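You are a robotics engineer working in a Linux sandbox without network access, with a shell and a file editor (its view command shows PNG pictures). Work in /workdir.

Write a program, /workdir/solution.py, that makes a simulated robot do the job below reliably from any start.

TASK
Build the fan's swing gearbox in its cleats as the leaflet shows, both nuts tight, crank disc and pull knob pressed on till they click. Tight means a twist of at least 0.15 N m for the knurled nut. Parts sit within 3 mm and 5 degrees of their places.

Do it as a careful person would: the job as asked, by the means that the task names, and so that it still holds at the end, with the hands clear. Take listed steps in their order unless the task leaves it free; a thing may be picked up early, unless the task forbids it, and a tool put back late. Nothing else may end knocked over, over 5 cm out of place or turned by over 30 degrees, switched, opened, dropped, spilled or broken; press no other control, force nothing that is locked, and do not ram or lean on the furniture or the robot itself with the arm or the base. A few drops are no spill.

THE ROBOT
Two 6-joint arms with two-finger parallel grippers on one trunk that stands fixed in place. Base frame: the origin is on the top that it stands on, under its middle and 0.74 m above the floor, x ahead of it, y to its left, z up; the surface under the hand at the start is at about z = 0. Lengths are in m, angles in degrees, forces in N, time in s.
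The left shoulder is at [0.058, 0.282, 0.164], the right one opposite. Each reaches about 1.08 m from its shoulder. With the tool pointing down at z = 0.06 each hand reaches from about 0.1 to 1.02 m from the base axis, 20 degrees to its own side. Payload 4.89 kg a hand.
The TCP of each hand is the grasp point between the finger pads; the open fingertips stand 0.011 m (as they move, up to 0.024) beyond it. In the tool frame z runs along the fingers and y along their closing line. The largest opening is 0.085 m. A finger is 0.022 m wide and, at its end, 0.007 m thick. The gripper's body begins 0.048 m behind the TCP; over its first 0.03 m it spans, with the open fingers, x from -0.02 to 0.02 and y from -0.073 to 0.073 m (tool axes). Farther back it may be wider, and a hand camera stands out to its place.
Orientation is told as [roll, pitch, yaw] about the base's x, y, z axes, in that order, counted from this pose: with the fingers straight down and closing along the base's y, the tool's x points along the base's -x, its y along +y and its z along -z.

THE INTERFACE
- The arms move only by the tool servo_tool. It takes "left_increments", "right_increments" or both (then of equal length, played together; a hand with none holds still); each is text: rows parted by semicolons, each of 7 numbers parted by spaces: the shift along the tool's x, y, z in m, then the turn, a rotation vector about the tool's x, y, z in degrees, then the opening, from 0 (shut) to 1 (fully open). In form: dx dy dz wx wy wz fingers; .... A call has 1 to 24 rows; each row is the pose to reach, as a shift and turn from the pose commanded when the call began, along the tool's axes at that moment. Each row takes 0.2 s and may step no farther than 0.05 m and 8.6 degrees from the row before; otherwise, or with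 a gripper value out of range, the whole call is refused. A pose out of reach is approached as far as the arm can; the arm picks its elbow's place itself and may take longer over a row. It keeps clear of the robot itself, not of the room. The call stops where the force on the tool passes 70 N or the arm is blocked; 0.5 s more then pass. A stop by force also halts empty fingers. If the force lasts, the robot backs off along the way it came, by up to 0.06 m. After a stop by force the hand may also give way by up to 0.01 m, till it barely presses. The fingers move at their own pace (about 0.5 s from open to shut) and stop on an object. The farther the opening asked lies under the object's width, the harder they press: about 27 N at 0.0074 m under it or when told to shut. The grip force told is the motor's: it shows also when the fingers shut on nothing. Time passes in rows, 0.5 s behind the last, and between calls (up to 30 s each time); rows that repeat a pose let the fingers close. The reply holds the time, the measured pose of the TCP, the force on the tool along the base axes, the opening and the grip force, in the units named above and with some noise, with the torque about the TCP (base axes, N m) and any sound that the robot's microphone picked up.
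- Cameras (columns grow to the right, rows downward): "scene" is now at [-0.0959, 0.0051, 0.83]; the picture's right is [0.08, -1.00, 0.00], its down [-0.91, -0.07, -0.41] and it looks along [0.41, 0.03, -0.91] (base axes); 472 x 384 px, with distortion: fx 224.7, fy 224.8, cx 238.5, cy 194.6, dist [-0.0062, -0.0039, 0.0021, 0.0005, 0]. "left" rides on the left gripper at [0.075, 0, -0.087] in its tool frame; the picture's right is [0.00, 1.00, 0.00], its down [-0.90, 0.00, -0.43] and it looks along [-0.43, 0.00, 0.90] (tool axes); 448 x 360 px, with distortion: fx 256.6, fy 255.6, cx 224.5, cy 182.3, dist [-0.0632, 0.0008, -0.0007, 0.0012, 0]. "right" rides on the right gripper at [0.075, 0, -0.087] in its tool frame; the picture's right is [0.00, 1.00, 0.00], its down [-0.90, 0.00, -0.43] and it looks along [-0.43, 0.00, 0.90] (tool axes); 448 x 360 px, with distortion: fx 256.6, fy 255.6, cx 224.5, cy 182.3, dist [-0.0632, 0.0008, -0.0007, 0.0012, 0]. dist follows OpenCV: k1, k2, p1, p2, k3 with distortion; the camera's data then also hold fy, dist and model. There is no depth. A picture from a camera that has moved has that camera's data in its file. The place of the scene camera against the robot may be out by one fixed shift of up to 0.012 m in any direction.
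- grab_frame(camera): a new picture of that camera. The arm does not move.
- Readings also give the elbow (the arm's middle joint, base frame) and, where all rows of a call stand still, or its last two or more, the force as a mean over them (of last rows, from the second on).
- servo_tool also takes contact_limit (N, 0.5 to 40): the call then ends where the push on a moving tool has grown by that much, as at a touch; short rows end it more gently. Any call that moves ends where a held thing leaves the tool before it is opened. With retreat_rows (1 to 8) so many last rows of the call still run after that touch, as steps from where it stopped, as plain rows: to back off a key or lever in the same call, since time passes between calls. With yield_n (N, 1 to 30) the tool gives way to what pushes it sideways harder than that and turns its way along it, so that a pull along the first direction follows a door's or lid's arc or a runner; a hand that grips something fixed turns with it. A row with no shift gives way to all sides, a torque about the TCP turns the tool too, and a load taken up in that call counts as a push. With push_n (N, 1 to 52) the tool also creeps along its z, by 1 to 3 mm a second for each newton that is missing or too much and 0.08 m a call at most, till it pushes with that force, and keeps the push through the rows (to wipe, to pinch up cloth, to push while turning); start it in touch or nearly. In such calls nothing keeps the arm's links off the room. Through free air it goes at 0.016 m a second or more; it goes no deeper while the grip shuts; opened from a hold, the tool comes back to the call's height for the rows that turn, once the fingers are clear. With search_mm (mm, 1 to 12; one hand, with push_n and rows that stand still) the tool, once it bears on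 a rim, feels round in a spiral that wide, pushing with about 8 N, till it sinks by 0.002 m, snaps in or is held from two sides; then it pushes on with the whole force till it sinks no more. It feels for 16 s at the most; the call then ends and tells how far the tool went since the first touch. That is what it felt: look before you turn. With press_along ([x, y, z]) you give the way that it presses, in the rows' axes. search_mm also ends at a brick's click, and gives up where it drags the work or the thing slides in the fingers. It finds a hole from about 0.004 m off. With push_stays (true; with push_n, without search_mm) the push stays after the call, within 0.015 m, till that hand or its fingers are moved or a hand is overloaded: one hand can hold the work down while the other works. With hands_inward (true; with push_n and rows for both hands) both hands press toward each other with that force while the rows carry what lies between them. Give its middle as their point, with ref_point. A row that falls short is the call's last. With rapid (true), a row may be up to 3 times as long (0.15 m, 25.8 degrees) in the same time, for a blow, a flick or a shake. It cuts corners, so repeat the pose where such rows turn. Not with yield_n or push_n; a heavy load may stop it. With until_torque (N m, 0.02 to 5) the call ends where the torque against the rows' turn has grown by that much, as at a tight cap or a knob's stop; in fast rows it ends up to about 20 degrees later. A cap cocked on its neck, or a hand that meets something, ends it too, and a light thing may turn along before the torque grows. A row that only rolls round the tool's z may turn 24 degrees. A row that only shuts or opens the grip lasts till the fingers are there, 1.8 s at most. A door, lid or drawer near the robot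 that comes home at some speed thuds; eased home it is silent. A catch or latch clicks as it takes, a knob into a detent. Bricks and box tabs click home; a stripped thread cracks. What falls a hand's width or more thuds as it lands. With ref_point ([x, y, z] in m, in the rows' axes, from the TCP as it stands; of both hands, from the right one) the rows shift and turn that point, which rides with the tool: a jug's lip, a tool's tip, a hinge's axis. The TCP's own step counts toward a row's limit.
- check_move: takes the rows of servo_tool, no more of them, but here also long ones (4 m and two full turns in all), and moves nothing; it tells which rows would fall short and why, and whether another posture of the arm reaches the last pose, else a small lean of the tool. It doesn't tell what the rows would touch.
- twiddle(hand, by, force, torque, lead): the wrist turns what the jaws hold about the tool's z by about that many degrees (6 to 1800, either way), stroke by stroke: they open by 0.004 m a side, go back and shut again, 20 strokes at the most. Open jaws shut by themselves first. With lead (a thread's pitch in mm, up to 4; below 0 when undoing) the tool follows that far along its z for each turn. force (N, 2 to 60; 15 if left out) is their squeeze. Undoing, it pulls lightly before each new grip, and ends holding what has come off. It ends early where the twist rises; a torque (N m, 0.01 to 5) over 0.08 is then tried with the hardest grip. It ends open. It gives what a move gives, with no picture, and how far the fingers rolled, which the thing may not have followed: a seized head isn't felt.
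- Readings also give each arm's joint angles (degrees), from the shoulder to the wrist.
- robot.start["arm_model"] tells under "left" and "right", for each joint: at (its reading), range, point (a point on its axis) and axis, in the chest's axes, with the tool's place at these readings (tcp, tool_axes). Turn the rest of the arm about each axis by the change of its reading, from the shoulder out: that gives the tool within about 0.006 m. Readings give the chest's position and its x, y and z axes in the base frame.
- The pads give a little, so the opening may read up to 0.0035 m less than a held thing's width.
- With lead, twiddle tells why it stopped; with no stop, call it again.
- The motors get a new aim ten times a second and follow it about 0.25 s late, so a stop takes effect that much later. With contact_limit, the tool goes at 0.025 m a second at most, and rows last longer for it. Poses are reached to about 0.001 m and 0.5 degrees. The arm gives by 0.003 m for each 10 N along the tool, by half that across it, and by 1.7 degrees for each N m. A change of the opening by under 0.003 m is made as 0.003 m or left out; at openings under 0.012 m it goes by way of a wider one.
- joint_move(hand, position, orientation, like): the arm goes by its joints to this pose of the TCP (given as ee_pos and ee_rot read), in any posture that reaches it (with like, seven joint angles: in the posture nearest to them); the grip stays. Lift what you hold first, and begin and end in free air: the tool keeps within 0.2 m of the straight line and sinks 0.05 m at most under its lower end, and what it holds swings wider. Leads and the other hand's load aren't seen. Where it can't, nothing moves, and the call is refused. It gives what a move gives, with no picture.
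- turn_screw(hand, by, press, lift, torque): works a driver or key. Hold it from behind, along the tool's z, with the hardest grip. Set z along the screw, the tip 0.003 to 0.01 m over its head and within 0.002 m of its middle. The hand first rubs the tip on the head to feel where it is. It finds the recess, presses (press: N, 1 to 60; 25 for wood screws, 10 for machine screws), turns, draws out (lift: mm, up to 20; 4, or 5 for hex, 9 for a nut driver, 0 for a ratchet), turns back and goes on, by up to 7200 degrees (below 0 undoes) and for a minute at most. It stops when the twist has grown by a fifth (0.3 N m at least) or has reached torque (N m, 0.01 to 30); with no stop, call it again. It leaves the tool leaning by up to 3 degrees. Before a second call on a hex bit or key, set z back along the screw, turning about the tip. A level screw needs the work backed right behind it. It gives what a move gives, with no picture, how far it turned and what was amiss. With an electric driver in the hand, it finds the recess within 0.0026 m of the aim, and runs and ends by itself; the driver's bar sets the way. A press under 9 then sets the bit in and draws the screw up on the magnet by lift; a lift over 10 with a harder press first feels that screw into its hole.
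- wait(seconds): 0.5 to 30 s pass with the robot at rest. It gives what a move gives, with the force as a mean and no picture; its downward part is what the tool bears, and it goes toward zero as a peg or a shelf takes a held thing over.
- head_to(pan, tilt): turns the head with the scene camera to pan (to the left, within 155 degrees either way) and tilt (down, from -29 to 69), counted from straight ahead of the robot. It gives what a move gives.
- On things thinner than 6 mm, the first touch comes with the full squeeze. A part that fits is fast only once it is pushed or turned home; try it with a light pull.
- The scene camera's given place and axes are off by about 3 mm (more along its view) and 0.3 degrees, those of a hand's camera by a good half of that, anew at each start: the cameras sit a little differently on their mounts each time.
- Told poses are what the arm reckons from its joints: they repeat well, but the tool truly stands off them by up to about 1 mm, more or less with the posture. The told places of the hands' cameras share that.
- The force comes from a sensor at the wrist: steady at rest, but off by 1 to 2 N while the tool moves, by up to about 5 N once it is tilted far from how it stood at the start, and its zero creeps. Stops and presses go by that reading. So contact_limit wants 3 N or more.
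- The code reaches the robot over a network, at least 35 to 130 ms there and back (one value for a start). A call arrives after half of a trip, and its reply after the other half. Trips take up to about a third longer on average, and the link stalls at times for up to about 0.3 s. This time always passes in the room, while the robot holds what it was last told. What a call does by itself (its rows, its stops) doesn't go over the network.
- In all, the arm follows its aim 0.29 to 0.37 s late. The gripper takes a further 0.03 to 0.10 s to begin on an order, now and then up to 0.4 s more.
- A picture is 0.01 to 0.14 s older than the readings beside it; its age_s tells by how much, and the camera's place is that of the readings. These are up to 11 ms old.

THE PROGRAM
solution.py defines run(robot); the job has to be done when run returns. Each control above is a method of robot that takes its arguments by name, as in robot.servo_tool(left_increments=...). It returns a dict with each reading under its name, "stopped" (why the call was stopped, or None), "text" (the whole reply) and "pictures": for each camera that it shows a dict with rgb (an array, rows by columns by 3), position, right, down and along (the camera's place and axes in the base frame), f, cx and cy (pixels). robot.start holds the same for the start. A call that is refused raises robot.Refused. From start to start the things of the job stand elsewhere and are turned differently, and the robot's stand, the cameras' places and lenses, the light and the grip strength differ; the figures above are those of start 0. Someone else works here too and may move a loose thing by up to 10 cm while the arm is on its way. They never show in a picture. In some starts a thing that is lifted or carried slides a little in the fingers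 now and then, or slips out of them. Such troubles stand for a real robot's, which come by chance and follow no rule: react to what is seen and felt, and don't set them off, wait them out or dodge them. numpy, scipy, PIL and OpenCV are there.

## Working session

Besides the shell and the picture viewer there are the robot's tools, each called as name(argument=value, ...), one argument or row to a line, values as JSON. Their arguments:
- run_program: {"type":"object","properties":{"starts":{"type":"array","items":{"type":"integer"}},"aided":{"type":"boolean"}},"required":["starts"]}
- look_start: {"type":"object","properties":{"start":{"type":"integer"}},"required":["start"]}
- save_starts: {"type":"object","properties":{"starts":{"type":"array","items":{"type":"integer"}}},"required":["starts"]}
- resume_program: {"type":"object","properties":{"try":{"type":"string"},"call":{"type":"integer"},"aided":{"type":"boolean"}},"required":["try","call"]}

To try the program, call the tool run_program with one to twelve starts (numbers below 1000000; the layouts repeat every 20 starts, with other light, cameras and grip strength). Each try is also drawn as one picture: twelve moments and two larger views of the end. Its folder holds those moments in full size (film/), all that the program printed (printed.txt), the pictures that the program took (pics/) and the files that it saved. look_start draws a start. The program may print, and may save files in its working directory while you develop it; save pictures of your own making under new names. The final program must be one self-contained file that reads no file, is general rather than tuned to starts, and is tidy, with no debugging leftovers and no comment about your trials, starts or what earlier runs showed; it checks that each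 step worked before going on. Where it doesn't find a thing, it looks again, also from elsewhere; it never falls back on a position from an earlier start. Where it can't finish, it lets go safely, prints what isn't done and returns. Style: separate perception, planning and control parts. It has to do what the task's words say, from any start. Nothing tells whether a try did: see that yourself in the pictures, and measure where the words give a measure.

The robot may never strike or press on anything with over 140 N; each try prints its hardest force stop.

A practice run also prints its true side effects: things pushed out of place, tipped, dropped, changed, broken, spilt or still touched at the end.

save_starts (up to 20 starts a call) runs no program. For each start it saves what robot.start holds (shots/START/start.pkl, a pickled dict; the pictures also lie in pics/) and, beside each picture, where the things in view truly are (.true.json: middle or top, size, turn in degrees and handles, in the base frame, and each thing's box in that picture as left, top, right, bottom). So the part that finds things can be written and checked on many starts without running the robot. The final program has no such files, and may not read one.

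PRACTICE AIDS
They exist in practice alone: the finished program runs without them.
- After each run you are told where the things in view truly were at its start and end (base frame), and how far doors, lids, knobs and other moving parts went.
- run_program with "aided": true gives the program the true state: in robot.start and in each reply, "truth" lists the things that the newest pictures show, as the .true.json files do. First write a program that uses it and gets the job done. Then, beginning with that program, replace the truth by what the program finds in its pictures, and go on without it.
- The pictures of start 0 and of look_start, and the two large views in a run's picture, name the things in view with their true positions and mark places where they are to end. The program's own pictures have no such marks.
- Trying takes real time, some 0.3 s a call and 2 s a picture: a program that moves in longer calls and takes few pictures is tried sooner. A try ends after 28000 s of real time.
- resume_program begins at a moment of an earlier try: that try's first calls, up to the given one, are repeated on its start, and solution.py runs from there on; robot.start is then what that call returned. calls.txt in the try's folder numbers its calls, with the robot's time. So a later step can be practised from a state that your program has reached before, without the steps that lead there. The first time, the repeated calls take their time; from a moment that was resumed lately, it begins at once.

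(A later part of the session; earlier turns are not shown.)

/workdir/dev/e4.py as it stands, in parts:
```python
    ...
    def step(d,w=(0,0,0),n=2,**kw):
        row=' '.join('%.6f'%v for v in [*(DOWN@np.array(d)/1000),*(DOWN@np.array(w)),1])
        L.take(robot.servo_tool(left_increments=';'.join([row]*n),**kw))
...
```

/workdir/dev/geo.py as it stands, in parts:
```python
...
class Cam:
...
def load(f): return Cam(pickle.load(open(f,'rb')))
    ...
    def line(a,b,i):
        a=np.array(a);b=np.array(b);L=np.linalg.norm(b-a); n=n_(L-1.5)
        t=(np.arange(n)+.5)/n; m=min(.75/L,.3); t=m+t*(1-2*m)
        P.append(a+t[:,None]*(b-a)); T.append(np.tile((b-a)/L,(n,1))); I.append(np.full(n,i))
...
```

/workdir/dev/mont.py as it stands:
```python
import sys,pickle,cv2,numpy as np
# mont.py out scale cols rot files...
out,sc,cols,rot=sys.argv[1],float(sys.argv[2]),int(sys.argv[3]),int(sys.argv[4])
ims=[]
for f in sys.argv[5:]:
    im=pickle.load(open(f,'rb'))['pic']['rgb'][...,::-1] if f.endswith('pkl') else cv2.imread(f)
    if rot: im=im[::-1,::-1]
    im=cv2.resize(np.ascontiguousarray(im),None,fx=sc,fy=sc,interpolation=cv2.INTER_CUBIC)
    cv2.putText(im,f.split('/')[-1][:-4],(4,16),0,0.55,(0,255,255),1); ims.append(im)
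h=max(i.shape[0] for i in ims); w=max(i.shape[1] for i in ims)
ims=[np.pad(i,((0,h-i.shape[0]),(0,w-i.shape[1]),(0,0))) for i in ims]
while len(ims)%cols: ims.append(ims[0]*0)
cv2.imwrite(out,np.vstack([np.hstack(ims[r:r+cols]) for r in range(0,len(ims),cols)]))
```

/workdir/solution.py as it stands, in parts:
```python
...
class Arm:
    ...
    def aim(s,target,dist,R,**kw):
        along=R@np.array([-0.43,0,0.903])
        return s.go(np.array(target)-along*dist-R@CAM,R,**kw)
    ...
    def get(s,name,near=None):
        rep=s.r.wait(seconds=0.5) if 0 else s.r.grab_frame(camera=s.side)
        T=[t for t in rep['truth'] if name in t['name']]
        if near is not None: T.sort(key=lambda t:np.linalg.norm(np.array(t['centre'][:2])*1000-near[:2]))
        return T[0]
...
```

```bash
cd /workdir; ls /tmp/par.pkl && python dev/fitparts.py 2>&1 | grep -A2 -E '^(cradle|worm|knob|nut)' | cut -c1-250; ls runs/007_start0/*.pkl | tr '\n' ' '; python - <<'E'
import pickle
d=pickle.load(open('shots/3/start.pkl','rb')); print({k:(v if k!='rgb' else 0) for k,v in d['pictures']['left'].items()}); print(d['text'][:1500])
E
```

```text
/tmp/par.pkl
worm
n 485 med 0.28 cost 16.9
{'X': 227.34, 'Y': 85.53, 'z': 15.58, 'r': 2.57, 'l': 35.64, 'r1': 6.29}
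cradle
n 721 med 0.204 cost 17.3
{'X': 227.24, 'Y': 85.39, 'a': 3.93, 'b': 13.89, 'c': 21.98, 'd': 3.92, 'h': 16.21}
--
nut
n 517 med 0.25 cost 14.9
{'X': 206.43, 'Y': -284.57, 'r': 10.86, 'z0': 4.02, 'h': 13.05, 'r2': 2.65}
knob
n 550 med 0.181 cost 12.0
{'X': 216.6, 'Y': -219.67, 'r': 9.45, 'z0': 21.94, 'h': 29.78, 'r2': 6.23}
runs/007_start0/f0.pkl runs/007_start0/f14.pkl runs/007_start0/f30.pkl runs/007_start0/f60.pkl runs/007_start0/f85.pkl runs/007_start0/g0.pkl runs/007_start0/g14.pkl runs/007_start0/g30.pkl runs/007_start0/g60.pkl runs/007_start0/g85.pkl {'position': array([0.4324, 0.4578, 0.4365]), 'right': array([5.e-04, 1.e+00, 5.e-04]), 'down': array([ 9.039e-01, -6.000e-04,  4.279e-01]), 'along': array([ 4.279e-01,  3.000e-04, -9.039e-01]), 'f': 256.6, 'cx': 224.5, 'cy': 182.3, 'fy': 255.6, 'dist': array([-0.0632,  0.0008, -0.0007,  0.0012,  0.    ]), 'model': 'radial', 'age_s': 0.069, 'rgb': 0}
t: 0.0
left_ee_pos: [0.5067, 0.4578, 0.3492]
left_ee_rot: [0.0, 0.0, 0.0]
left_force: [0.0, 0.0, 0.0]
left_ft_torque: [0.0, 0.0, 0.0]
left_gripper_width: 0.0853
left_grip_force: 0.1
left_joint angles: [-22.2, -8.7, 0.0, 97.6, 88.9, 90.0, -22.2]
left_elbow: [0.003, 0.3889, 0.5841]
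right_ee_pos: [0.5579, -0.0586, 0.3443]
right_ee_rot: [0.0, 0.0, 0.0]
right_force: [0.0, 0.0, 0.0]
right_ft_torque: [0.0, 0.0, 0.0]
right_gripper_width: 0.0853
right_grip_force: 0.0
right_joint angles: [23.4, 14.8, 0.0, 73.5, 88.3, 90.0, 23.4]
right_elbow: [0.1571, -0.37, 0.575]
chest position: [0.0, 0.0001, 0.1642]
chest axes: [[1.0, 0.0, 0.0], [0.0, 1.0, 0.0], [0.0, 0.0, 1.0]]
```

```bash
cd /workdir; mkdir -p dev/src; cat > dev/src/1_geometry.py <<'E'
"""Builds the fan's swing gearbox in its cleats.

The hand cameras find the case and the loose parts by matching models of their shapes. Each part is taken, measured
in the fingers, lowered onto its seat by touch and checked before the next one is fetched.

Lengths are in mm, angles in degrees and forces in N; only the calls to the robot use metres.
"""
import itertools
from dataclasses import dataclass, field, replace

import cv2
import numpy as np
from scipy.spatial.transform import Rotation


class Unfinished(Exception):
    """The job cannot go on; the message tells why."""


# ======================================================================================================================
# Geometry
# ======================================================================================================================

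UP = np.array([0.0, 0.0, 1.0])
FINGERS_DOWN = np.diag([-1.0, 1.0, -1.0])


def turn(x=0.0, y=0.0, z=0.0):
    """The matrix of a rotation vector."""
    return Rotation.from_rotvec([x, y, z], degrees=True).as_matrix()


def rotation_vector(matrix):
    return Rotation.from_matrix(matrix).as_rotvec(degrees=True)


def wrapped(angle, period=360.0):
    return (angle + period / 2) % period - period / 2


def heading(angle):
    return np.array([np.cos(np.radians(angle)), np.sin(np.radians(angle)), 0.0])


def unit(vectors):
    return vectors / np.maximum(np.linalg.norm(vectors, axis=-1, keepdims=True), 1e-9)


def lean_and_yaw(matrix):
    """Splits a rotation into a turn about z and, after it, a lean about a level axis."""
    axis = np.cross(UP, matrix[:, 2])
    lean = unit(axis + [1e-12, 0, 0]) * np.degrees(np.arctan2(np.linalg.norm(axis), matrix[2, 2]))
    upright = turn(*lean).T @ matrix
    return lean, np.degrees(np.arctan2(upright[1, 0], upright[0, 0]))


@dataclass(frozen=True, eq=False)
class Pose:
    R: np.ndarray
    p: np.ndarray

    def __matmul__(self, other):
        return Pose(self.R @ other.R, self(other.p))

    def __call__(self, points):
        return np.asarray(points) @ self.R.T + self.p

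    def inverse(self):
        return Pose(self.R.T, -self.R.T @ self.p)

    def shifted(self, offset):
        return Pose(self.R, self.p + offset)

    def at_height(self, z):
        return Pose(self.R, np.array([*self.p[:2], z]))

    @property
    def yaw(self):
        return lean_and_yaw(self.R)[1]

    @property
    def tilt(self):
        return np.degrees(np.arccos(np.clip(self.R[2, 2], -1, 1)))


def placed(x=0.0, y=0.0, z=0.0, yaw=0.0):
    return Pose(turn(z=yaw), np.array([x, y, z], float))


def tool_axes(yaw, lean=(0, 0, 0)):
    """The axes of a tool that points down, turned by yaw and then leant by a rotation vector."""
    return turn(*lean) @ turn(z=yaw) @ FINGERS_DOWN


def tool_yaw(pose):
    return lean_and_yaw(pose.R @ FINGERS_DOWN)[1]


def gap(a, b):
    """The level distance of two points."""
    return float(np.hypot(*(a[:2] - b[:2])))


def line_samples(a, b, spacing=1.5):
    """Points along a line, short of its ends, each with the line's direction."""
    a, b = np.asarray(a, float), np.asarray(b, float)
    count = max(1, int(np.linalg.norm(b - a) / spacing))
    return np.hstack([a + np.outer((np.arange(count) + 1) / (count + 1), b - a), np.tile(unit(b - a), (count, 1))])


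def circle_samples(centre, radius, spacing=1.5):
    angles = np.linspace(0, 2 * np.pi, max(12, int(2 * np.pi * radius / spacing)), endpoint=False)
    outward = np.column_stack([np.cos(angles), np.sin(angles), 0 * angles])
    return np.hstack([centre + radius * outward, np.cross(UP, outward)])


class Solid:
    """A convex outline drawn up from z0 to z1.

    `edges` names those that show in a picture: t(op), b(ottom), s(ides). A solid of no height is a mark on a face.
    """

    def __init__(self, outline, z0, z1, edges="tbs", radius=None):
        outline = np.asarray(outline, float)
        low, high = (np.column_stack([outline, np.full(len(outline), z)]) for z in (z0, z1))
        normals = np.vstack([unit(np.cross(np.roll(low, -1, 0) - low, UP)), UP, -UP])
        self.planes = np.column_stack([normals, np.sum(normals * np.vstack([low, high[0], low[0]]), axis=1)])
        self.corners = np.vstack([low, high])
        self.filled = z1 > z0
        self.barrel = (low.mean(0), high.mean(0), radius) if radius and "s" in edges else None
        rims = [rim for rim, letter in ((high, "t"), (low, "b")) if letter in edges]
        if radius:
            samples = [circle_samples(rim.mean(0), radius) for rim in rims]
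        else:
            samples = [line_samples(a, b) for rim in rims for a, b in zip(rim, np.roll(rim, -1, 0))]
            samples += [line_samples(a, b) for a, b in zip(low, high) if "s" in edges]
        self.edges = np.vstack([np.empty((0, 6)), *samples])

    def put(self, pose):
        """Moves the solid within its shape's frame."""
        normals = self.planes[:, :3] @ pose.R.T
        self.planes = np.column_stack([normals, self.planes[:, 3] + normals @ pose.p])
        self.corners = pose(self.corners)
        self.edges = np.hstack([pose(self.edges[:, :3]), self.edges[:, 3:] @ pose.R.T])
        if self.barrel:
            self.barrel = (pose(self.barrel[0]), pose(self.barrel[1]), self.barrel[2])
        return self

    def silhouette(self, eye):
        """Edge samples along the two lines where a round side turns away from the eye."""
        low, high, radius = self.barrel
        axis = unit(high - low)
        toward = eye - low - axis * (axis @ (eye - low))
        cos = min(1.0, radius / max(np.linalg.norm(toward), 1e-9))
        along, across = unit(toward) * cos, np.cross(axis, unit(toward)) * np.sqrt(1 - cos ** 2)
        return np.vstack([line_samples(low + radius * out, high + radius * out)
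                          for out in (along + across, along - across)])


def box(xs, ys, zs, edges="tbs"):
    (x0, x1), (y0, y1) = sorted(xs), sorted(ys)
    return Solid([(x0, y0), (x1, y0), (x1, y1), (x0, y1)], *sorted(zs), edges)


def cylinder(radius, zs, edges="tbs", at=(0, 0)):
    return Solid(circle_samples([*at, 0], radius, radius * np.pi / 8.1)[:, :2], *zs, edges, radius)


def hole(radius, z, at=(0, 0)):
    return cylinder(radius, (z, z), "t", at)


class Shape:
    """A union of convex solids."""

    def __init__(self, *solids):
        self.solids = [solid for solid in solids if solid.filled]
        self.edges = np.vstack([solid.edges for solid in solids])
        self.planes = np.vstack([solid.planes for solid in self.solids])
        self.firsts = np.cumsum([0] + [len(solid.planes) for solid in self.solids[:-1]])
        self.corners = np.vstack([solid.corners for solid in self.solids])
        self.centre = (self.corners.min(0) + self.corners.max(0)) / 2
        self.radius = np.linalg.norm(self.corners - self.centre, axis=1).max()

    def distance(self, points):
        """About how far each point lies outside the shape; below zero inside it."""
        beyond = points @ self.planes[:, :3].T - self.planes[:, 3]
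        return np.maximum.reduceat(beyond, self.firsts, axis=1).min(axis=1)

    def hides(self, eye, points, grown=-0.15):
        """Which points the shape hides from the eye."""
        beyond = points @ self.planes[:, :3].T - self.planes[:, 3] - grown
        rate = (eye - points) @ self.planes[:, :3].T
        crossing = -beyond / np.where(np.abs(rate) < 1e-9, 1e-9, rate)
        enter = np.maximum.reduceat(np.where(rate <= -1e-9, crossing, 0.0), self.firsts, axis=1)
        leave = np.minimum.reduceat(np.where(rate > -1e-9, crossing, 1.0), self.firsts, axis=1)
        return (leave > enter).any(axis=1)

    def outline(self, eye):
        """The edge samples that the eye sees."""
        samples = np.vstack([self.edges] + [solid.silhouette(eye) for solid in self.solids if solid.barrel])
        return samples[~self.hides(eye, samples[:, :3])]

    def layer(self, nearest, farthest, count):
        """Evenly strewn points that lie between two distances outside the shape."""
        low, high = self.corners.min(0) - max(farthest, 0), self.corners.max(0) + max(farthest, 0)
        points = low + (high - low) * (np.outer(np.arange(1, 20000), [0.81917251, 0.67104361, 0.54970048]) % 1)
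        distance = self.distance(points)
        return points[(distance >= nearest) & (distance <= farthest)][:count]


@dataclass(eq=False)
class Body:
    shape: Shape
    pose: Pose

    @property
    def centre(self):
        return self.pose(self.shape.centre)

    @property
    def top(self):
        return self.pose(self.shape.corners)[:, 2].max()

    @property
    def bottom(self):
        return self.pose(self.shape.corners)[:, 2].min()

    def distance(self, points):
        return self.shape.distance(self.pose.inverse()(points))

    def hides(self, eye, points, grown=-0.15):
        rays = unit(points - eye)
        near = np.linalg.norm(np.cross(rays, self.centre - eye), axis=1) < self.shape.radius + max(grown, 0)
        if near.any():
            local = self.pose.inverse()
            near[near] = self.shape.hides(local(eye), local(points[near]), grown)
        return near


E
cat > dev/src/2_models.py <<'E'
# ======================================================================================================================
# Models of the kit and of the gripper
#
# The case's frame lies under its middle on the board, x from the worm's end to the crank's. A part's frame lies under
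# its middle, with the axes that it has when it is fitted.
# ======================================================================================================================

BOTH = (-1, 1)
WORM_X, SPINDLE_X, GEAR_X, STUD_X, SADDLE_Y, PIN_X = -31.5, -10.0, 18.0, 55.0, 19.0, 7.5
BOARD_SIZE = np.array([600.0, 320.0])

CLEATS = Shape(*[box((-48.1, 48.1), (s * 29.6, s * 41.6), (0, 8.6), "ts") for s in BOTH],
               *[box((s * 64.8, s * 76.7), (-21.75, 21.75), (0, 8.6), "ts") for s in BOTH])
CASE = Shape(
    Solid([(64, -24), (64, 24), (59, 29), (-59, 29), (-64, 24), (-64, -24), (-59, -29), (59, -29)], 0, 3.8, "t"),
    *[box((-47.1, 47.1), (s * 26.5, s * 29), (3.8, 11.8), "t") for s in BOTH],
    *[box((s * 44.6, s * 47.1), (-26.5, 26.5), (3.8, 11.8), "t") for s in BOTH],
    *[cylinder(6.5, (3.8, 39), at=(s * STUD_X, 0)) for s in BOTH],
    *[cylinder(2.5, (39, 51), "s", (s * STUD_X, 0)) for s in BOTH],
    *[box((WORM_X - 10.9, WORM_X + 10.9), (s * 14.6, s * 23.4), (3.8, 17), "bs") for s in BOTH],
    *[box((WORM_X + t * 3.4, WORM_X + t * 10.9), (s * 14.6, s * 23.4), (17, 23), "t") for s in BOTH for t in BOTH],
    *[cylinder(1.5, (23, 29.5), "s", (WORM_X + t * PIN_X, s * SADDLE_Y)) for s in BOTH for t in BOTH],
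    cylinder(5.5, (3.8, 5), "t", (SPINDLE_X, 0)), cylinder(2, (5, 13), "s", (SPINDLE_X, 0)),
    cylinder(7.3, (3.8, 6), "t", (GEAR_X, 0)), cylinder(2.5, (6, 22), "s", (GEAR_X, 0)))
CRADLE = Shape(*[box((t * 3.9, t * 13.9), (s * 18, s * 26), (0, 16.2), "ts") for s in BOTH for t in BOTH],
               *[box((-4, 4), (s * 18, s * 26), (0, 12.3), "") for s in BOTH])

WORM_AXIS = Pose(turn(x=-90), np.array([0, 0, 6.4]))
WORM = Shape(cylinder(2.8, (-36, 36)).put(WORM_AXIS), cylinder(6.4, (-13, 13), "s").put(WORM_AXIS))
BLOCK = Shape(box((-11.5, 11.5), (-5, 5), (0, 11), "ts"), *[hole(2.4, 11, (s * PIN_X, 0)) for s in BOTH])
GEAR = Shape(cylinder(21.5, (0, 6), "t"), cylinder(7, (6, 32.6)), cylinder(4, (32.6, 44.5), "ts"))
SPINDLE = Shape(cylinder(6.6, (0, 10.4), "ts"), cylinder(3, (10.4, 51), "ts"))
WHEEL = Shape(cylinder(14, (0, 9.3), "ts"), cylinder(8, (9.3, 15)), hole(3.05, 15))
RING = Shape(cylinder(10, (0, 8)), hole(3.05, 8))
COVER = Shape(
    Solid([(64.1, -9.1), (64.1, 9.1), (47.1, 29.1), (-47.1, 29.1), (-64.1, 9.1), (-64.1, -9.1), (-47.1, -29.1),
           (47.1, -29.1)], 27, 29.8, "t"),
    box((-47, 47), (-29, 29), (0, 27), "bs"),
    *[hole(radius, 29.8, (x, 0)) for x, radius in ((-STUD_X, 2.8), (STUD_X, 2.8), (SPINDLE_X, 3.3), (GEAR_X, 4.35))],
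    Solid([(WORM_X, -22.7), (WORM_X + 5.2, -11.8), (WORM_X - 5.2, -11.8)], 29.8, 29.8, "t"))
NUT = Shape(cylinder(11, (4, 13)), cylinder(6, (0, 4), ""), hole(2.65, 13))
DISC = Shape(cylinder(15, (9.5, 13.8)), cylinder(7.2, (0, 9.5), "bs"), cylinder(2.4, (13.8, 22), "ts", (10.6, 0)))
KNOB = Shape(cylinder(9.45, (22, 30)), cylinder(6.2, (0, 22), "bs"))


def fingertip(opening):
    """How far the fingertips stand beyond the TCP; they come forward as they close."""
    return np.sqrt(57.15 ** 2 - (opening / 2 - 5.5) ** 2) - 33.0


def gripper(opening):
    """The gripper in its tool frame, a little larger than it is: fingers, links and body."""
    tip, inner = fingertip(opening), opening / 2
    fingers = [box((-11, 11), (s * inner, s * (inner + thick)), (tip - length, tip - back), "")
               for s in BOTH for thick, back, length in ((7.5, 0, 38), (14, 4, 38))]
    links = [box((-18, 18), (s * inner, s * (inner + 30)), (tip - 60, tip - 34), "") for s in BOTH]
    links += [box((-20, 20), (s * max(inner - 18, min(inner, 6)), s * 73), (-60, tip - 46), "") for s in BOTH]
    return Shape(*fingers, *links, box((-24, 24), (-73, 73), (-78, -48), ""))


E
cat > dev/src/5_control.py <<'E'
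# ======================================================================================================================
# Control
# ======================================================================================================================

FULLY_OPEN = 85.0
MAX_ROWS = 24


def tool_pose(reply, side):
    axes = Rotation.from_euler("xyz", reply[f"{side}_ee_rot"], degrees=True).as_matrix() @ FINGERS_DOWN
    return Pose(axes, np.array(reply[f"{side}_ee_pos"], float) * 1000)


def between(start, goal, step):
    """Tool poses up to the goal in steps that a row allows. The wrist never turns the back way round."""
    (lean0, yaw0), (lean1, yaw1) = (lean_and_yaw(pose.R @ FINGERS_DOWN) for pose in (start, goal))
    angle = np.hypot(np.linalg.norm(lean1 - lean0), yaw1 - yaw0)
    count = max(1, int(np.ceil(max(np.linalg.norm(goal.p - start.p) / step, angle / 7.5) - 1e-6)))
    return [Pose(tool_axes(yaw0 + t * (yaw1 - yaw0), lean0 + t * (lean1 - lean0)), start.p + t * (goal.p - start.p))
            for t in np.arange(1, count + 1) / count]


class Arm:
    """One arm with its camera. `aim` is the pose last commanded, `pose` the one last measured."""

    def __init__(self, robot, side):
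        self.robot, self.side = robot, side
        self.sign = 1 if side == "left" else -1
        self.heard = ""
        self.read(robot.start)
        self.aim, self.opening = self.pose, min(self.width, FULLY_OPEN)
        self.camera = Camera(robot.start["pictures"][side], self.pose)

    def read(self, reply):
        self.pose = tool_pose(reply, self.side)
        self.width = reply[f"{self.side}_gripper_width"] * 1000
        self.force = np.array(reply[f"{self.side}_force"], float)
        self.heard += "".join(line for line in reply["text"].splitlines() if line.startswith("heard"))
        return reply.get("stopped")

    def rows(self, poses):
        steps = [self.aim.inverse() @ pose for pose in poses]
        rows = [[*step.p / 1000, *rotation_vector(step.R), self.opening / FULLY_OPEN] for step in steps]
        return {f"{self.side}_increments": ";".join(" ".join(f"{value:.6f}" for value in row) for row in rows)}

    def reaches(self, *poses):
        """Whether the arm can go through these poses in straight lines."""
        corners = [pose for a, b in zip((self.aim, *poses), poses)
                   for pose in (between(a, b, 1e6)[len(between(a, b, 1e6)) // 2], b)]
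        try:
            return "every row is in reach" in self.robot.check_move(**self.rows(corners))["text"]
        except self.robot.Refused:
            return False

    def play(self, poses, **options):
        """Plays the poses as rows and tells why the arm stopped, if it did."""
        for first in range(0, len(poses), MAX_ROWS):
            start, goal = self.aim, poses[first:first + MAX_ROWS][-1]
            stopped = self.read(self.robot.servo_tool(**self.rows(poses[first:first + MAX_ROWS]), **options))
            self.aim = goal
            if stopped and "row's line" in stopped:
                way = unit(goal.p - start.p)
                self.aim = Pose(goal.R, start.p + way * (way @ (self.pose.p - start.p)))
            miss = self.aim.inverse() @ self.pose
            if np.linalg.norm(miss.p) > 4 or np.linalg.norm(rotation_vector(miss.R)) > 2:
                self.aim = self.pose
            if stopped:
                return stopped
        return None

    def move(self, *goals, step=40.0, rest=1, **options):
        poses = [pose for a, b in zip((self.aim, *goals), goals) for pose in between(a, b, step)]
        return self.play(poses + poses[-1:] * rest, **options)

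    def set_fingers(self, opening):
        self.opening = min(opening, FULLY_OPEN)
        return self.play([self.aim])

    def look(self):
        picture = self.robot.grab_frame(camera=self.side)["pictures"][self.side]
        return View(picture, self.camera, self.pose.p, self.width)


E
cat > dev/src/3_perception.py <<'E'
class Camera:
    """A hand camera: its lens, and its mount on the tool as told and as calibrated."""

    def __init__(self, picture, tool):
        self.focal = np.array([picture["f"], picture.get("fy", picture["f"])])
        self.centre = np.array([picture["cx"], picture["cy"]])
        self.distortion = np.array(picture.get("dist", np.zeros(5)), float)
        self.told = self.mount = tool.inverse() @ Pose(self.axes(picture), np.array(picture["position"]) * 1000)

    @staticmethod
    def axes(picture):
        return Rotation.from_matrix(np.column_stack([picture[axis] for axis in ("right", "down", "along")])).as_matrix()
class View:
    def __init__(s,*a): pass
E
cat > dev/wrap.py <<'E'


# ---- development wrapper (logs pictures and truth)
import pickle as _pk
class _Log:
    def __init__(s,r): s._r=r; s.start=r.start; s.Refused=r.Refused; s.n=0; s.last=r.start; s.tag=''; s.truth=[]; _pk.dump(r.start,open('start.pkl','wb'))
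    def __getattr__(s,name):
        f=getattr(s._r,name)
        def call(**kw):
            rep=f(**kw)
            if name=='grab_frame':
                c=kw['camera']; s.truth=rep.get('truth') or []
                _pk.dump({'pic':rep['pictures'][c],'side':c,'pos':s.last[c+'_ee_pos'],'rot':s.last[c+'_ee_rot'],'w':s.last[c+'_gripper_width'],'truth':s.truth,'t':s.last['t']},open('v%03d%s.pkl'%(s.n,s.tag),'wb')); s.n+=1
            elif 'left_ee_pos' in rep: s.last=rep
            return rep
        return call
_run=run
def run(robot): _run(_Log(robot))
E
cat > dev/e12.py <<'E'
def run(robot):
    arms=[Arm(robot,s) for s in('left','right')]
    for a in arms[::-1]:
        g=Pose(tool_axes(0,(0,15,0)),np.array([300,a.sign*240,300.])); v=Pose(tool_axes(0),np.array([420,a.sign*280,320.]))
        print(a.side,a.reaches(v),a.reaches(v,g)); print(a.move(v))
    T=[]
    for a in arms:
        g=Pose(tool_axes(0,(0,15,0)),np.array([300,a.sign*240,300.])); print(a.move(g),a.pose.p); robot.tag='first'; a.look(); T+=robot.truth
        a.move(Pose(tool_axes(0),np.array([420,a.sign*280,320.])))
    c=np.array([t['centre'] for t in T if t['name']=='gear case'][0])*1000; c[2]=24
    park=lambda a:Pose(tool_axes(0),np.array([430,c[1]+a.sign*300,300.]))
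    for a in arms: a.move(park(a))
    for a in arms:
        robot.tag='cal'
        for yaw,lean,dx in((0,(0,20,0),0),(0,(0,-5,0),0),(70,(0,0,0),0),(-70,(0,0,0),0),(130*a.sign,(0,10,0),0)):
            R=tool_axes(yaw,lean); g=Pose(R,c+[0,0,15]-R[:,2]*(105 if lean[1]>9 else 90))
            ok=a.reaches(g); print(a.side,'cal',yaw,lean,ok,end='; ')
            if ok: a.move(g); a.look()
        print()
        robot.tag='sur'
        for dx,dy,yaw in((60,110,0),(60,230,0),(150,170,-30),(80,170,70),(80,170,-70)):
            g=Pose(tool_axes(yaw*a.sign,(0,8,0)),c+[dx,a.sign*dy,170])
            ok=a.reaches(g); print(a.side,'sur',dx,dy,yaw,ok,end='; ')
            if ok: print(a.move(g) or '',end=''); a.look()
        print()
        a.move(park(a))
E
cat dev/src/{1,2,3,5}*.py dev/e12.py dev/wrap.py > solution.py; python -c "
import solution as s; print(s.fingertip(0),s.fingertip(85),s.fingertip(30), len(s.CASE.edges), len(s.CASE.planes), len(s.RING.layer(-9,-1,60)))"
```

```text
23.884729936952326 10.555969740094184 23.354880001646706 1013 286 60
```

run_program(
  starts=[1,3,4,7],
  aided=true,
)

```text
start 1: the program ran to its end; ended at 81 s after 72 calls; force stops 0; side effects: none; picture: runs/016_start1/film.png
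truly, at the start (base frame, m): worm shaft middle [0.227, 0.185, 0.039], turned -90.0 degrees; bearing block middle [0.207, 0.25, 0.03], turned -90.0 degrees; bearing block middle [0.262, 0.25, 0.03], turned -90.0 degrees; large crank gear middle [0.322, 0.19, 0.047], turned -90.0 degrees; pinion spindle middle [0.327, 0.26, 0.05], turned -90.0 degrees; clutch ring middle [0.287, 0.32, 0.028], turned -90.0 degrees; gearbox cover middle [0.317, -0.085, 0.039], turned -90.0 degrees; knurled nut middle [0.207, -0.185, 0.031], turned -90.0 degrees; knurled nut middle [0.267, -0.185, 0.031], turned -90.0 degrees; crank disc middle [0.217, -0.06, 0.035], turned -90.0 degrees; pull knob middle [0.217, -0.12, 0.04], turned -90.0 degrees; leaflet middle [0.601, 0.048, 0.133], turned -91.0 degrees; blue job board middle [0.327, 0.065, 0.02], turned -90.0 degrees; gear case middle [0.242, 0.065, 0.05], turned -90.0 degrees
truly, at the end (base frame, m): worm shaft middle [0.227, 0.185, 0.039], turned -90.0 degrees; bearing block middle [0.207, 0.25, 0.03], turned -90.0 degrees; bearing block middle [0.262, 0.25, 0.03], turned -90.0 degrees; large crank gear middle [0.322, 0.19, 0.047], turned -90.0 degrees; pinion spindle middle [0.327, 0.26, 0.05], turned -90.0 degrees; worm wheel middle [0.217, 0.32, 0.032], turned -90.0 degrees; clutch ring middle [0.287, 0.32, 0.028], turned -90.0 degrees; gearbox cover middle [0.317, -0.085, 0.039], turned -90.0 degrees; knurled nut middle [0.207, -0.185, 0.031], turned -90.0 degrees; knurled nut middle [0.267, -0.185, 0.031], turned -90.0 degrees; crank disc middle [0.217, -0.06, 0.035], turned -90.0 degrees; pull knob middle [0.217, -0.12, 0.04], turned -90.0 degrees; blue work shorts middle [0.49, -0.447, 0.004], its own corners (two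 of the hem, then the upper outer ends) [[0.254, -0.263, 0.002], [0.253, -0.274, 0.008], [0.731, -0.392, 0.007], [0.731, -0.388, -0.002]], the middle of its top edge [0.73, -0.587, 0.0], 53% lying open; leaflet middle [0.601, 0.048, 0.133], turned -91.0 degrees; blue job board middle [0.327, 0.065, 0.02], turned -90.0 degrees; gear case middle [0.242, 0.065, 0.05], turned -90.0 degrees
right True True
None
left True True
None
None [300.8 239.7 300.2]
None [ 299.7 -240.   299.7]
left cal 0 (0, 20, 0) True; left cal 0 (0, -5, 0) True; left cal 70 (0, 0, 0) True; left cal -70 (0, 0, 0) True; left cal 130 (0, 10, 0) False; 
left sur 60 110 0 True; left sur 60 230 0 True; left sur 150 170 -30 True; left sur 80 170 70 True; left sur 80 170 -70 True; 
right cal 0 (0, 20, 0) True; right cal 0 (0, -5, 0) True; right cal 70 (0, 0, 0) True; right cal -70 (0, 0, 0) True; right cal -130 (0, 10, 0) False; 
right sur 60 110 0 True; right sur 60 230 0 True; right sur 150 170 -30 True; right sur 80 170 70 True; right sur 80 170 -70 True;

start 3: the program ran to its end; ended at 80 s after 72 calls; force stops 0; side effects: none; picture: runs/016_start3/film.png
truly, at the start (base frame, m): worm shaft middle [0.177, 0.135, 0.039], turned -90.0 degrees; bearing block middle [0.157, 0.2, 0.03], turned -90.0 degrees; bearing block middle [0.212, 0.2, 0.03], turned -90.0 degrees; large crank gear middle [0.272, 0.14, 0.047], turned -90.0 degrees; pinion spindle middle [0.277, 0.21, 0.05], turned -90.0 degrees; worm wheel middle [0.167, 0.27, 0.032], turned -90.0 degrees; clutch ring middle [0.237, 0.27, 0.028], turned -90.0 degrees; gearbox cover middle [0.267, -0.135, 0.039], turned -90.0 degrees; knurled nut middle [0.157, -0.235, 0.031], turned -90.0 degrees; knurled nut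 middle [0.217, -0.235, 0.031], turned -90.0 degrees; crank disc middle [0.167, -0.11, 0.035], turned -90.0 degrees; pull knob middle [0.167, -0.17, 0.04], turned -90.0 degrees; leaflet middle [0.547, 0.015, 0.133], turned -90.0 degrees; blue job board middle [0.277, 0.015, 0.02], turned -90.0 degrees
truly, at the end (base frame, m): worm shaft middle [0.177, 0.135, 0.039], turned -90.0 degrees; bearing block middle [0.157, 0.2, 0.03], turned -90.0 degrees; bearing block middle [0.212, 0.2, 0.03], turned -90.0 degrees; large crank gear middle [0.272, 0.14, 0.047], turned -90.0 degrees; pinion spindle middle [0.277, 0.21, 0.05], turned -90.0 degrees; worm wheel middle [0.167, 0.27, 0.032], turned -90.0 degrees; clutch ring middle [0.237, 0.27, 0.028], turned -90.0 degrees; gearbox cover middle [0.267, -0.135, 0.039], turned -90.0 degrees; knurled nut middle [0.157, -0.235, 0.031], turned -90.0 degrees; knurled nut middle [0.217, -0.235, 0.031], turned -90.0 degrees; crank disc middle [0.167, -0.11, 0.035], turned -90.0 degrees; pull knob middle [0.167, -0.17, 0.04], turned -90.0 degrees; blue work shorts middle [0.44, -0.497, 0.004], its own corners (two of the hem, then the upper outer ends) [[0.204, -0.313, 0.002], [0.203, -0.324, 0.008], [0.681, -0.442, 0.007], [0.681, -0.438, -0.002]], the middle of its top edge [0.68, -0.637, 0.0], 53% lying open; leaflet middle [0.547, 0.015, 0.133], turned -90.0 degrees; blue job board middle [0.277, 0.015, 0.02], turned -90.0 degrees
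right True True
None
left True True
None
None [299.5 240.5 300.5]
None [ 300.5 -240.4  300.2]
left cal 0 (0, 20, 0) True; left cal 0 (0, -5, 0) True; left cal 70 (0, 0, 0) True; left cal -70 (0, 0, 0) True; left cal 130 (0, 10, 0) False; 
left sur 60 110 0 True; left sur 60 230 0 True; left sur 150 170 -30 True; left sur 80 170 70 True; left sur 80 170 -70 True; 
right cal 0 (0, 20, 0) True; right cal 0 (0, -5, 0) True; right cal 70 (0, 0, 0) True; right cal -70 (0, 0, 0) True; right cal -130 (0, 10, 0) False; 
right sur 60 110 0 True; right sur 60 230 0 True; right sur 150 170 -30 True; right sur 80 170 70 True; right sur 80 170 -70 True;

start 4: the program ran to its end; ended at 81 s after 74 calls; force stops 0; side effects: none; picture: runs/016_start4/film.png
truly, at the start (base frame, m): worm shaft middle [0.227, 0.085, 0.039], turned -90.0 degrees; bearing block middle [0.207, 0.15, 0.03], turned -90.0 degrees; bearing block middle [0.262, 0.15, 0.03], turned -90.0 degrees; large crank gear middle [0.322, 0.09, 0.047], turned -90.0 degrees; pinion spindle middle [0.327, 0.16, 0.05], turned -90.0 degrees; worm wheel middle [0.217, 0.22, 0.032], turned -90.0 degrees; clutch ring middle [0.287, 0.22, 0.028], turned -90.0 degrees; gearbox cover middle [0.317, -0.185, 0.039], turned -90.0 degrees; knurled nut middle [0.207, -0.285, 0.031], turned -90.0 degrees; knurled nut middle [0.267, -0.285, 0.031], turned -90.0 degrees; crank disc middle [0.217, -0.16, 0.035], turned -90.0 degrees; pull knob middle [0.217, -0.22, 0.04], turned -90.0 degrees; leaflet middle [0.597, -0.035, 0.133], turned -90.0 degrees; blue job board middle [0.327, -0.035, 0.02], turned -90.0 degrees; gear case middle [0.242, -0.035, 0.05], turned -90.0 degrees
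truly, at the end (base frame, m): worm shaft middle [0.227, 0.085, 0.039], turned -90.0 degrees; bearing block middle [0.207, 0.15, 0.03], turned -90.0 degrees; bearing block middle [0.262, 0.15, 0.03], turned -90.0 degrees; large crank gear middle [0.322, 0.09, 0.047], turned -90.0 degrees; pinion spindle middle [0.327, 0.16, 0.05], turned -90.0 degrees; worm wheel middle [0.217, 0.22, 0.032], turned -90.0 degrees; clutch ring middle [0.287, 0.22, 0.028], turned -90.0 degrees; gearbox cover middle [0.317, -0.185, 0.039], turned -90.0 degrees; knurled nut middle [0.207, -0.285, 0.031], turned -90.0 degrees; knurled nut middle [0.267, -0.285, 0.031], turned -90.0 degrees; crank disc middle [0.217, -0.16, 0.035], turned -90.0 degrees; pull knob middle [0.217, -0.22, 0.04], turned -90.0 degrees; blue work shorts middle [0.49, -0.547, 0.004], its own corners (two of the hem, then the upper outer ends) [[0.254, -0.363, 0.002], [0.253, -0.374, 0.008], [0.731, -0.492, 0.007], [0.731, -0.488, -0.002]], the middle of its top edge [0.73, -0.687, 0.0], 53% lying open; leaflet middle [0.597, -0.035, 0.133], turned -90.0 degrees; blue job board middle [0.327, -0.035, 0.02], turned -90.0 degrees; gear case middle [0.242, -0.035, 0.05], turned -90.0 degrees
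right True True
None
left True True
None
None [300.5 239.8 300.2]
None [ 299.7 -239.6  300.1]
left cal 0 (0, 20, 0) True; left cal 0 (0, -5, 0) True; left cal 70 (0, 0, 0) True; left cal -70 (0, 0, 0) True; left cal 130 (0, 10, 0) False; 
left sur 60 110 0 True; left sur 60 230 0 True; left sur 150 170 -30 True; left sur 80 170 70 True; left sur 80 170 -70 True; 
right cal 0 (0, 20, 0) True; right cal 0 (0, -5, 0) True; right cal 70 (0, 0, 0) True; right cal -70 (0, 0, 0) True; right cal -130 (0, 10, 0) True; 
right sur 60 110 0 True; right sur 60 230 0 True; right sur 150 170 -30 True; right sur 80 170 70 True; right sur 80 170 -70 True;

start 7: the program ran to its end; ended at 84 s after 74 calls; force stops 0; side effects: none; picture: runs/016_start7/film.png
truly, at the start (base frame, m): worm shaft middle [0.227, 0.085, 0.039], turned -90.0 degrees; bearing block middle [0.207, 0.15, 0.03], turned -90.0 degrees; bearing block middle [0.262, 0.15, 0.03], turned -90.0 degrees; large crank gear middle [0.322, 0.09, 0.047], turned -90.0 degrees; pinion spindle middle [0.327, 0.16, 0.05], turned -90.0 degrees; worm wheel middle [0.217, 0.22, 0.032], turned -90.0 degrees; clutch ring middle [0.287, 0.22, 0.028], turned -90.0 degrees; gearbox cover middle [0.317, -0.185, 0.039], turned -90.0 degrees; knurled nut middle [0.207, -0.285, 0.031], turned -90.0 degrees; knurled nut middle [0.267, -0.285, 0.031], turned -90.0 degrees; crank disc middle [0.217, -0.16, 0.035], turned -90.0 degrees; pull knob middle [0.217, -0.22, 0.04], turned -90.0 degrees; leaflet middle [0.597, -0.035, 0.133], turned -90.0 degrees; blue job board middle [0.327, -0.035, 0.02], turned -90.0 degrees
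truly, at the end (base frame, m): worm shaft middle [0.227, 0.085, 0.039], turned -90.0 degrees; bearing block middle [0.207, 0.15, 0.03], turned -90.0 degrees; bearing block middle [0.262, 0.15, 0.03], turned -90.0 degrees; large crank gear middle [0.322, 0.09, 0.047], turned -90.0 degrees; pinion spindle middle [0.327, 0.16, 0.05], turned -90.0 degrees; worm wheel middle [0.217, 0.22, 0.032], turned -90.0 degrees; clutch ring middle [0.287, 0.22, 0.028], turned -90.0 degrees; gearbox cover middle [0.317, -0.185, 0.039], turned -90.0 degrees; knurled nut middle [0.207, -0.285, 0.031], turned -90.0 degrees; knurled nut middle [0.267, -0.285, 0.031], turned -90.0 degrees; crank disc middle [0.217, -0.16, 0.035], turned -90.0 degrees; pull knob middle [0.217, -0.22, 0.04], turned -90.0 degrees; blue work shorts middle [0.49, -0.547, 0.004], its own corners (two of the hem, then the upper outer ends) [[0.254, -0.363, 0.002], [0.253, -0.374, 0.008], [0.731, -0.492, 0.007], [0.731, -0.488, -0.002]], the middle of its top edge [0.73, -0.687, 0.0], 53% lying open; leaflet middle [0.597, -0.035, 0.133], turned -90.0 degrees; blue job board middle [0.327, -0.035, 0.02], turned -90.0 degrees; gear case middle [0.242, -0.035, 0.05], turned -90.0 degrees
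right True True
None
left True True
None
None [299.9 239.7 300.2]
None [ 300.7 -240.   300.2]
left cal 0 (0, 20, 0) True; left cal 0 (0, -5, 0) True; left cal 70 (0, 0, 0) True; left cal -70 (0, 0, 0) True; left cal 130 (0, 10, 0) False; 
left sur 60 110 0 True; left sur 60 230 0 True; left sur 150 170 -30 True; left sur 80 170 70 True; left sur 80 170 -70 True; 
right cal 0 (0, 20, 0) True; right cal 0 (0, -5, 0) True; right cal 70 (0, 0, 0) True; right cal -70 (0, 0, 0) True; right cal -130 (0, 10, 0) True; 
right sur 60 110 0 True; right sur 60 230 0 True; right sur 150 170 -30 True; right sur 80 170 70 True; right sur 80 170 -70 True;
```

```bash
cd /workdir; f=""; for s in 1 3 4 7; do r=runs/016_start$s; f="$f $r/v000first.pkl $r/v002cal.pkl $r/v007sur.pkl $(ls $r/v*sur.pkl | tail -4 | head -1)"; done; python dev/mont.py /tmp/a.png 1.05 4 1 $f
```

```text
(no output)
```

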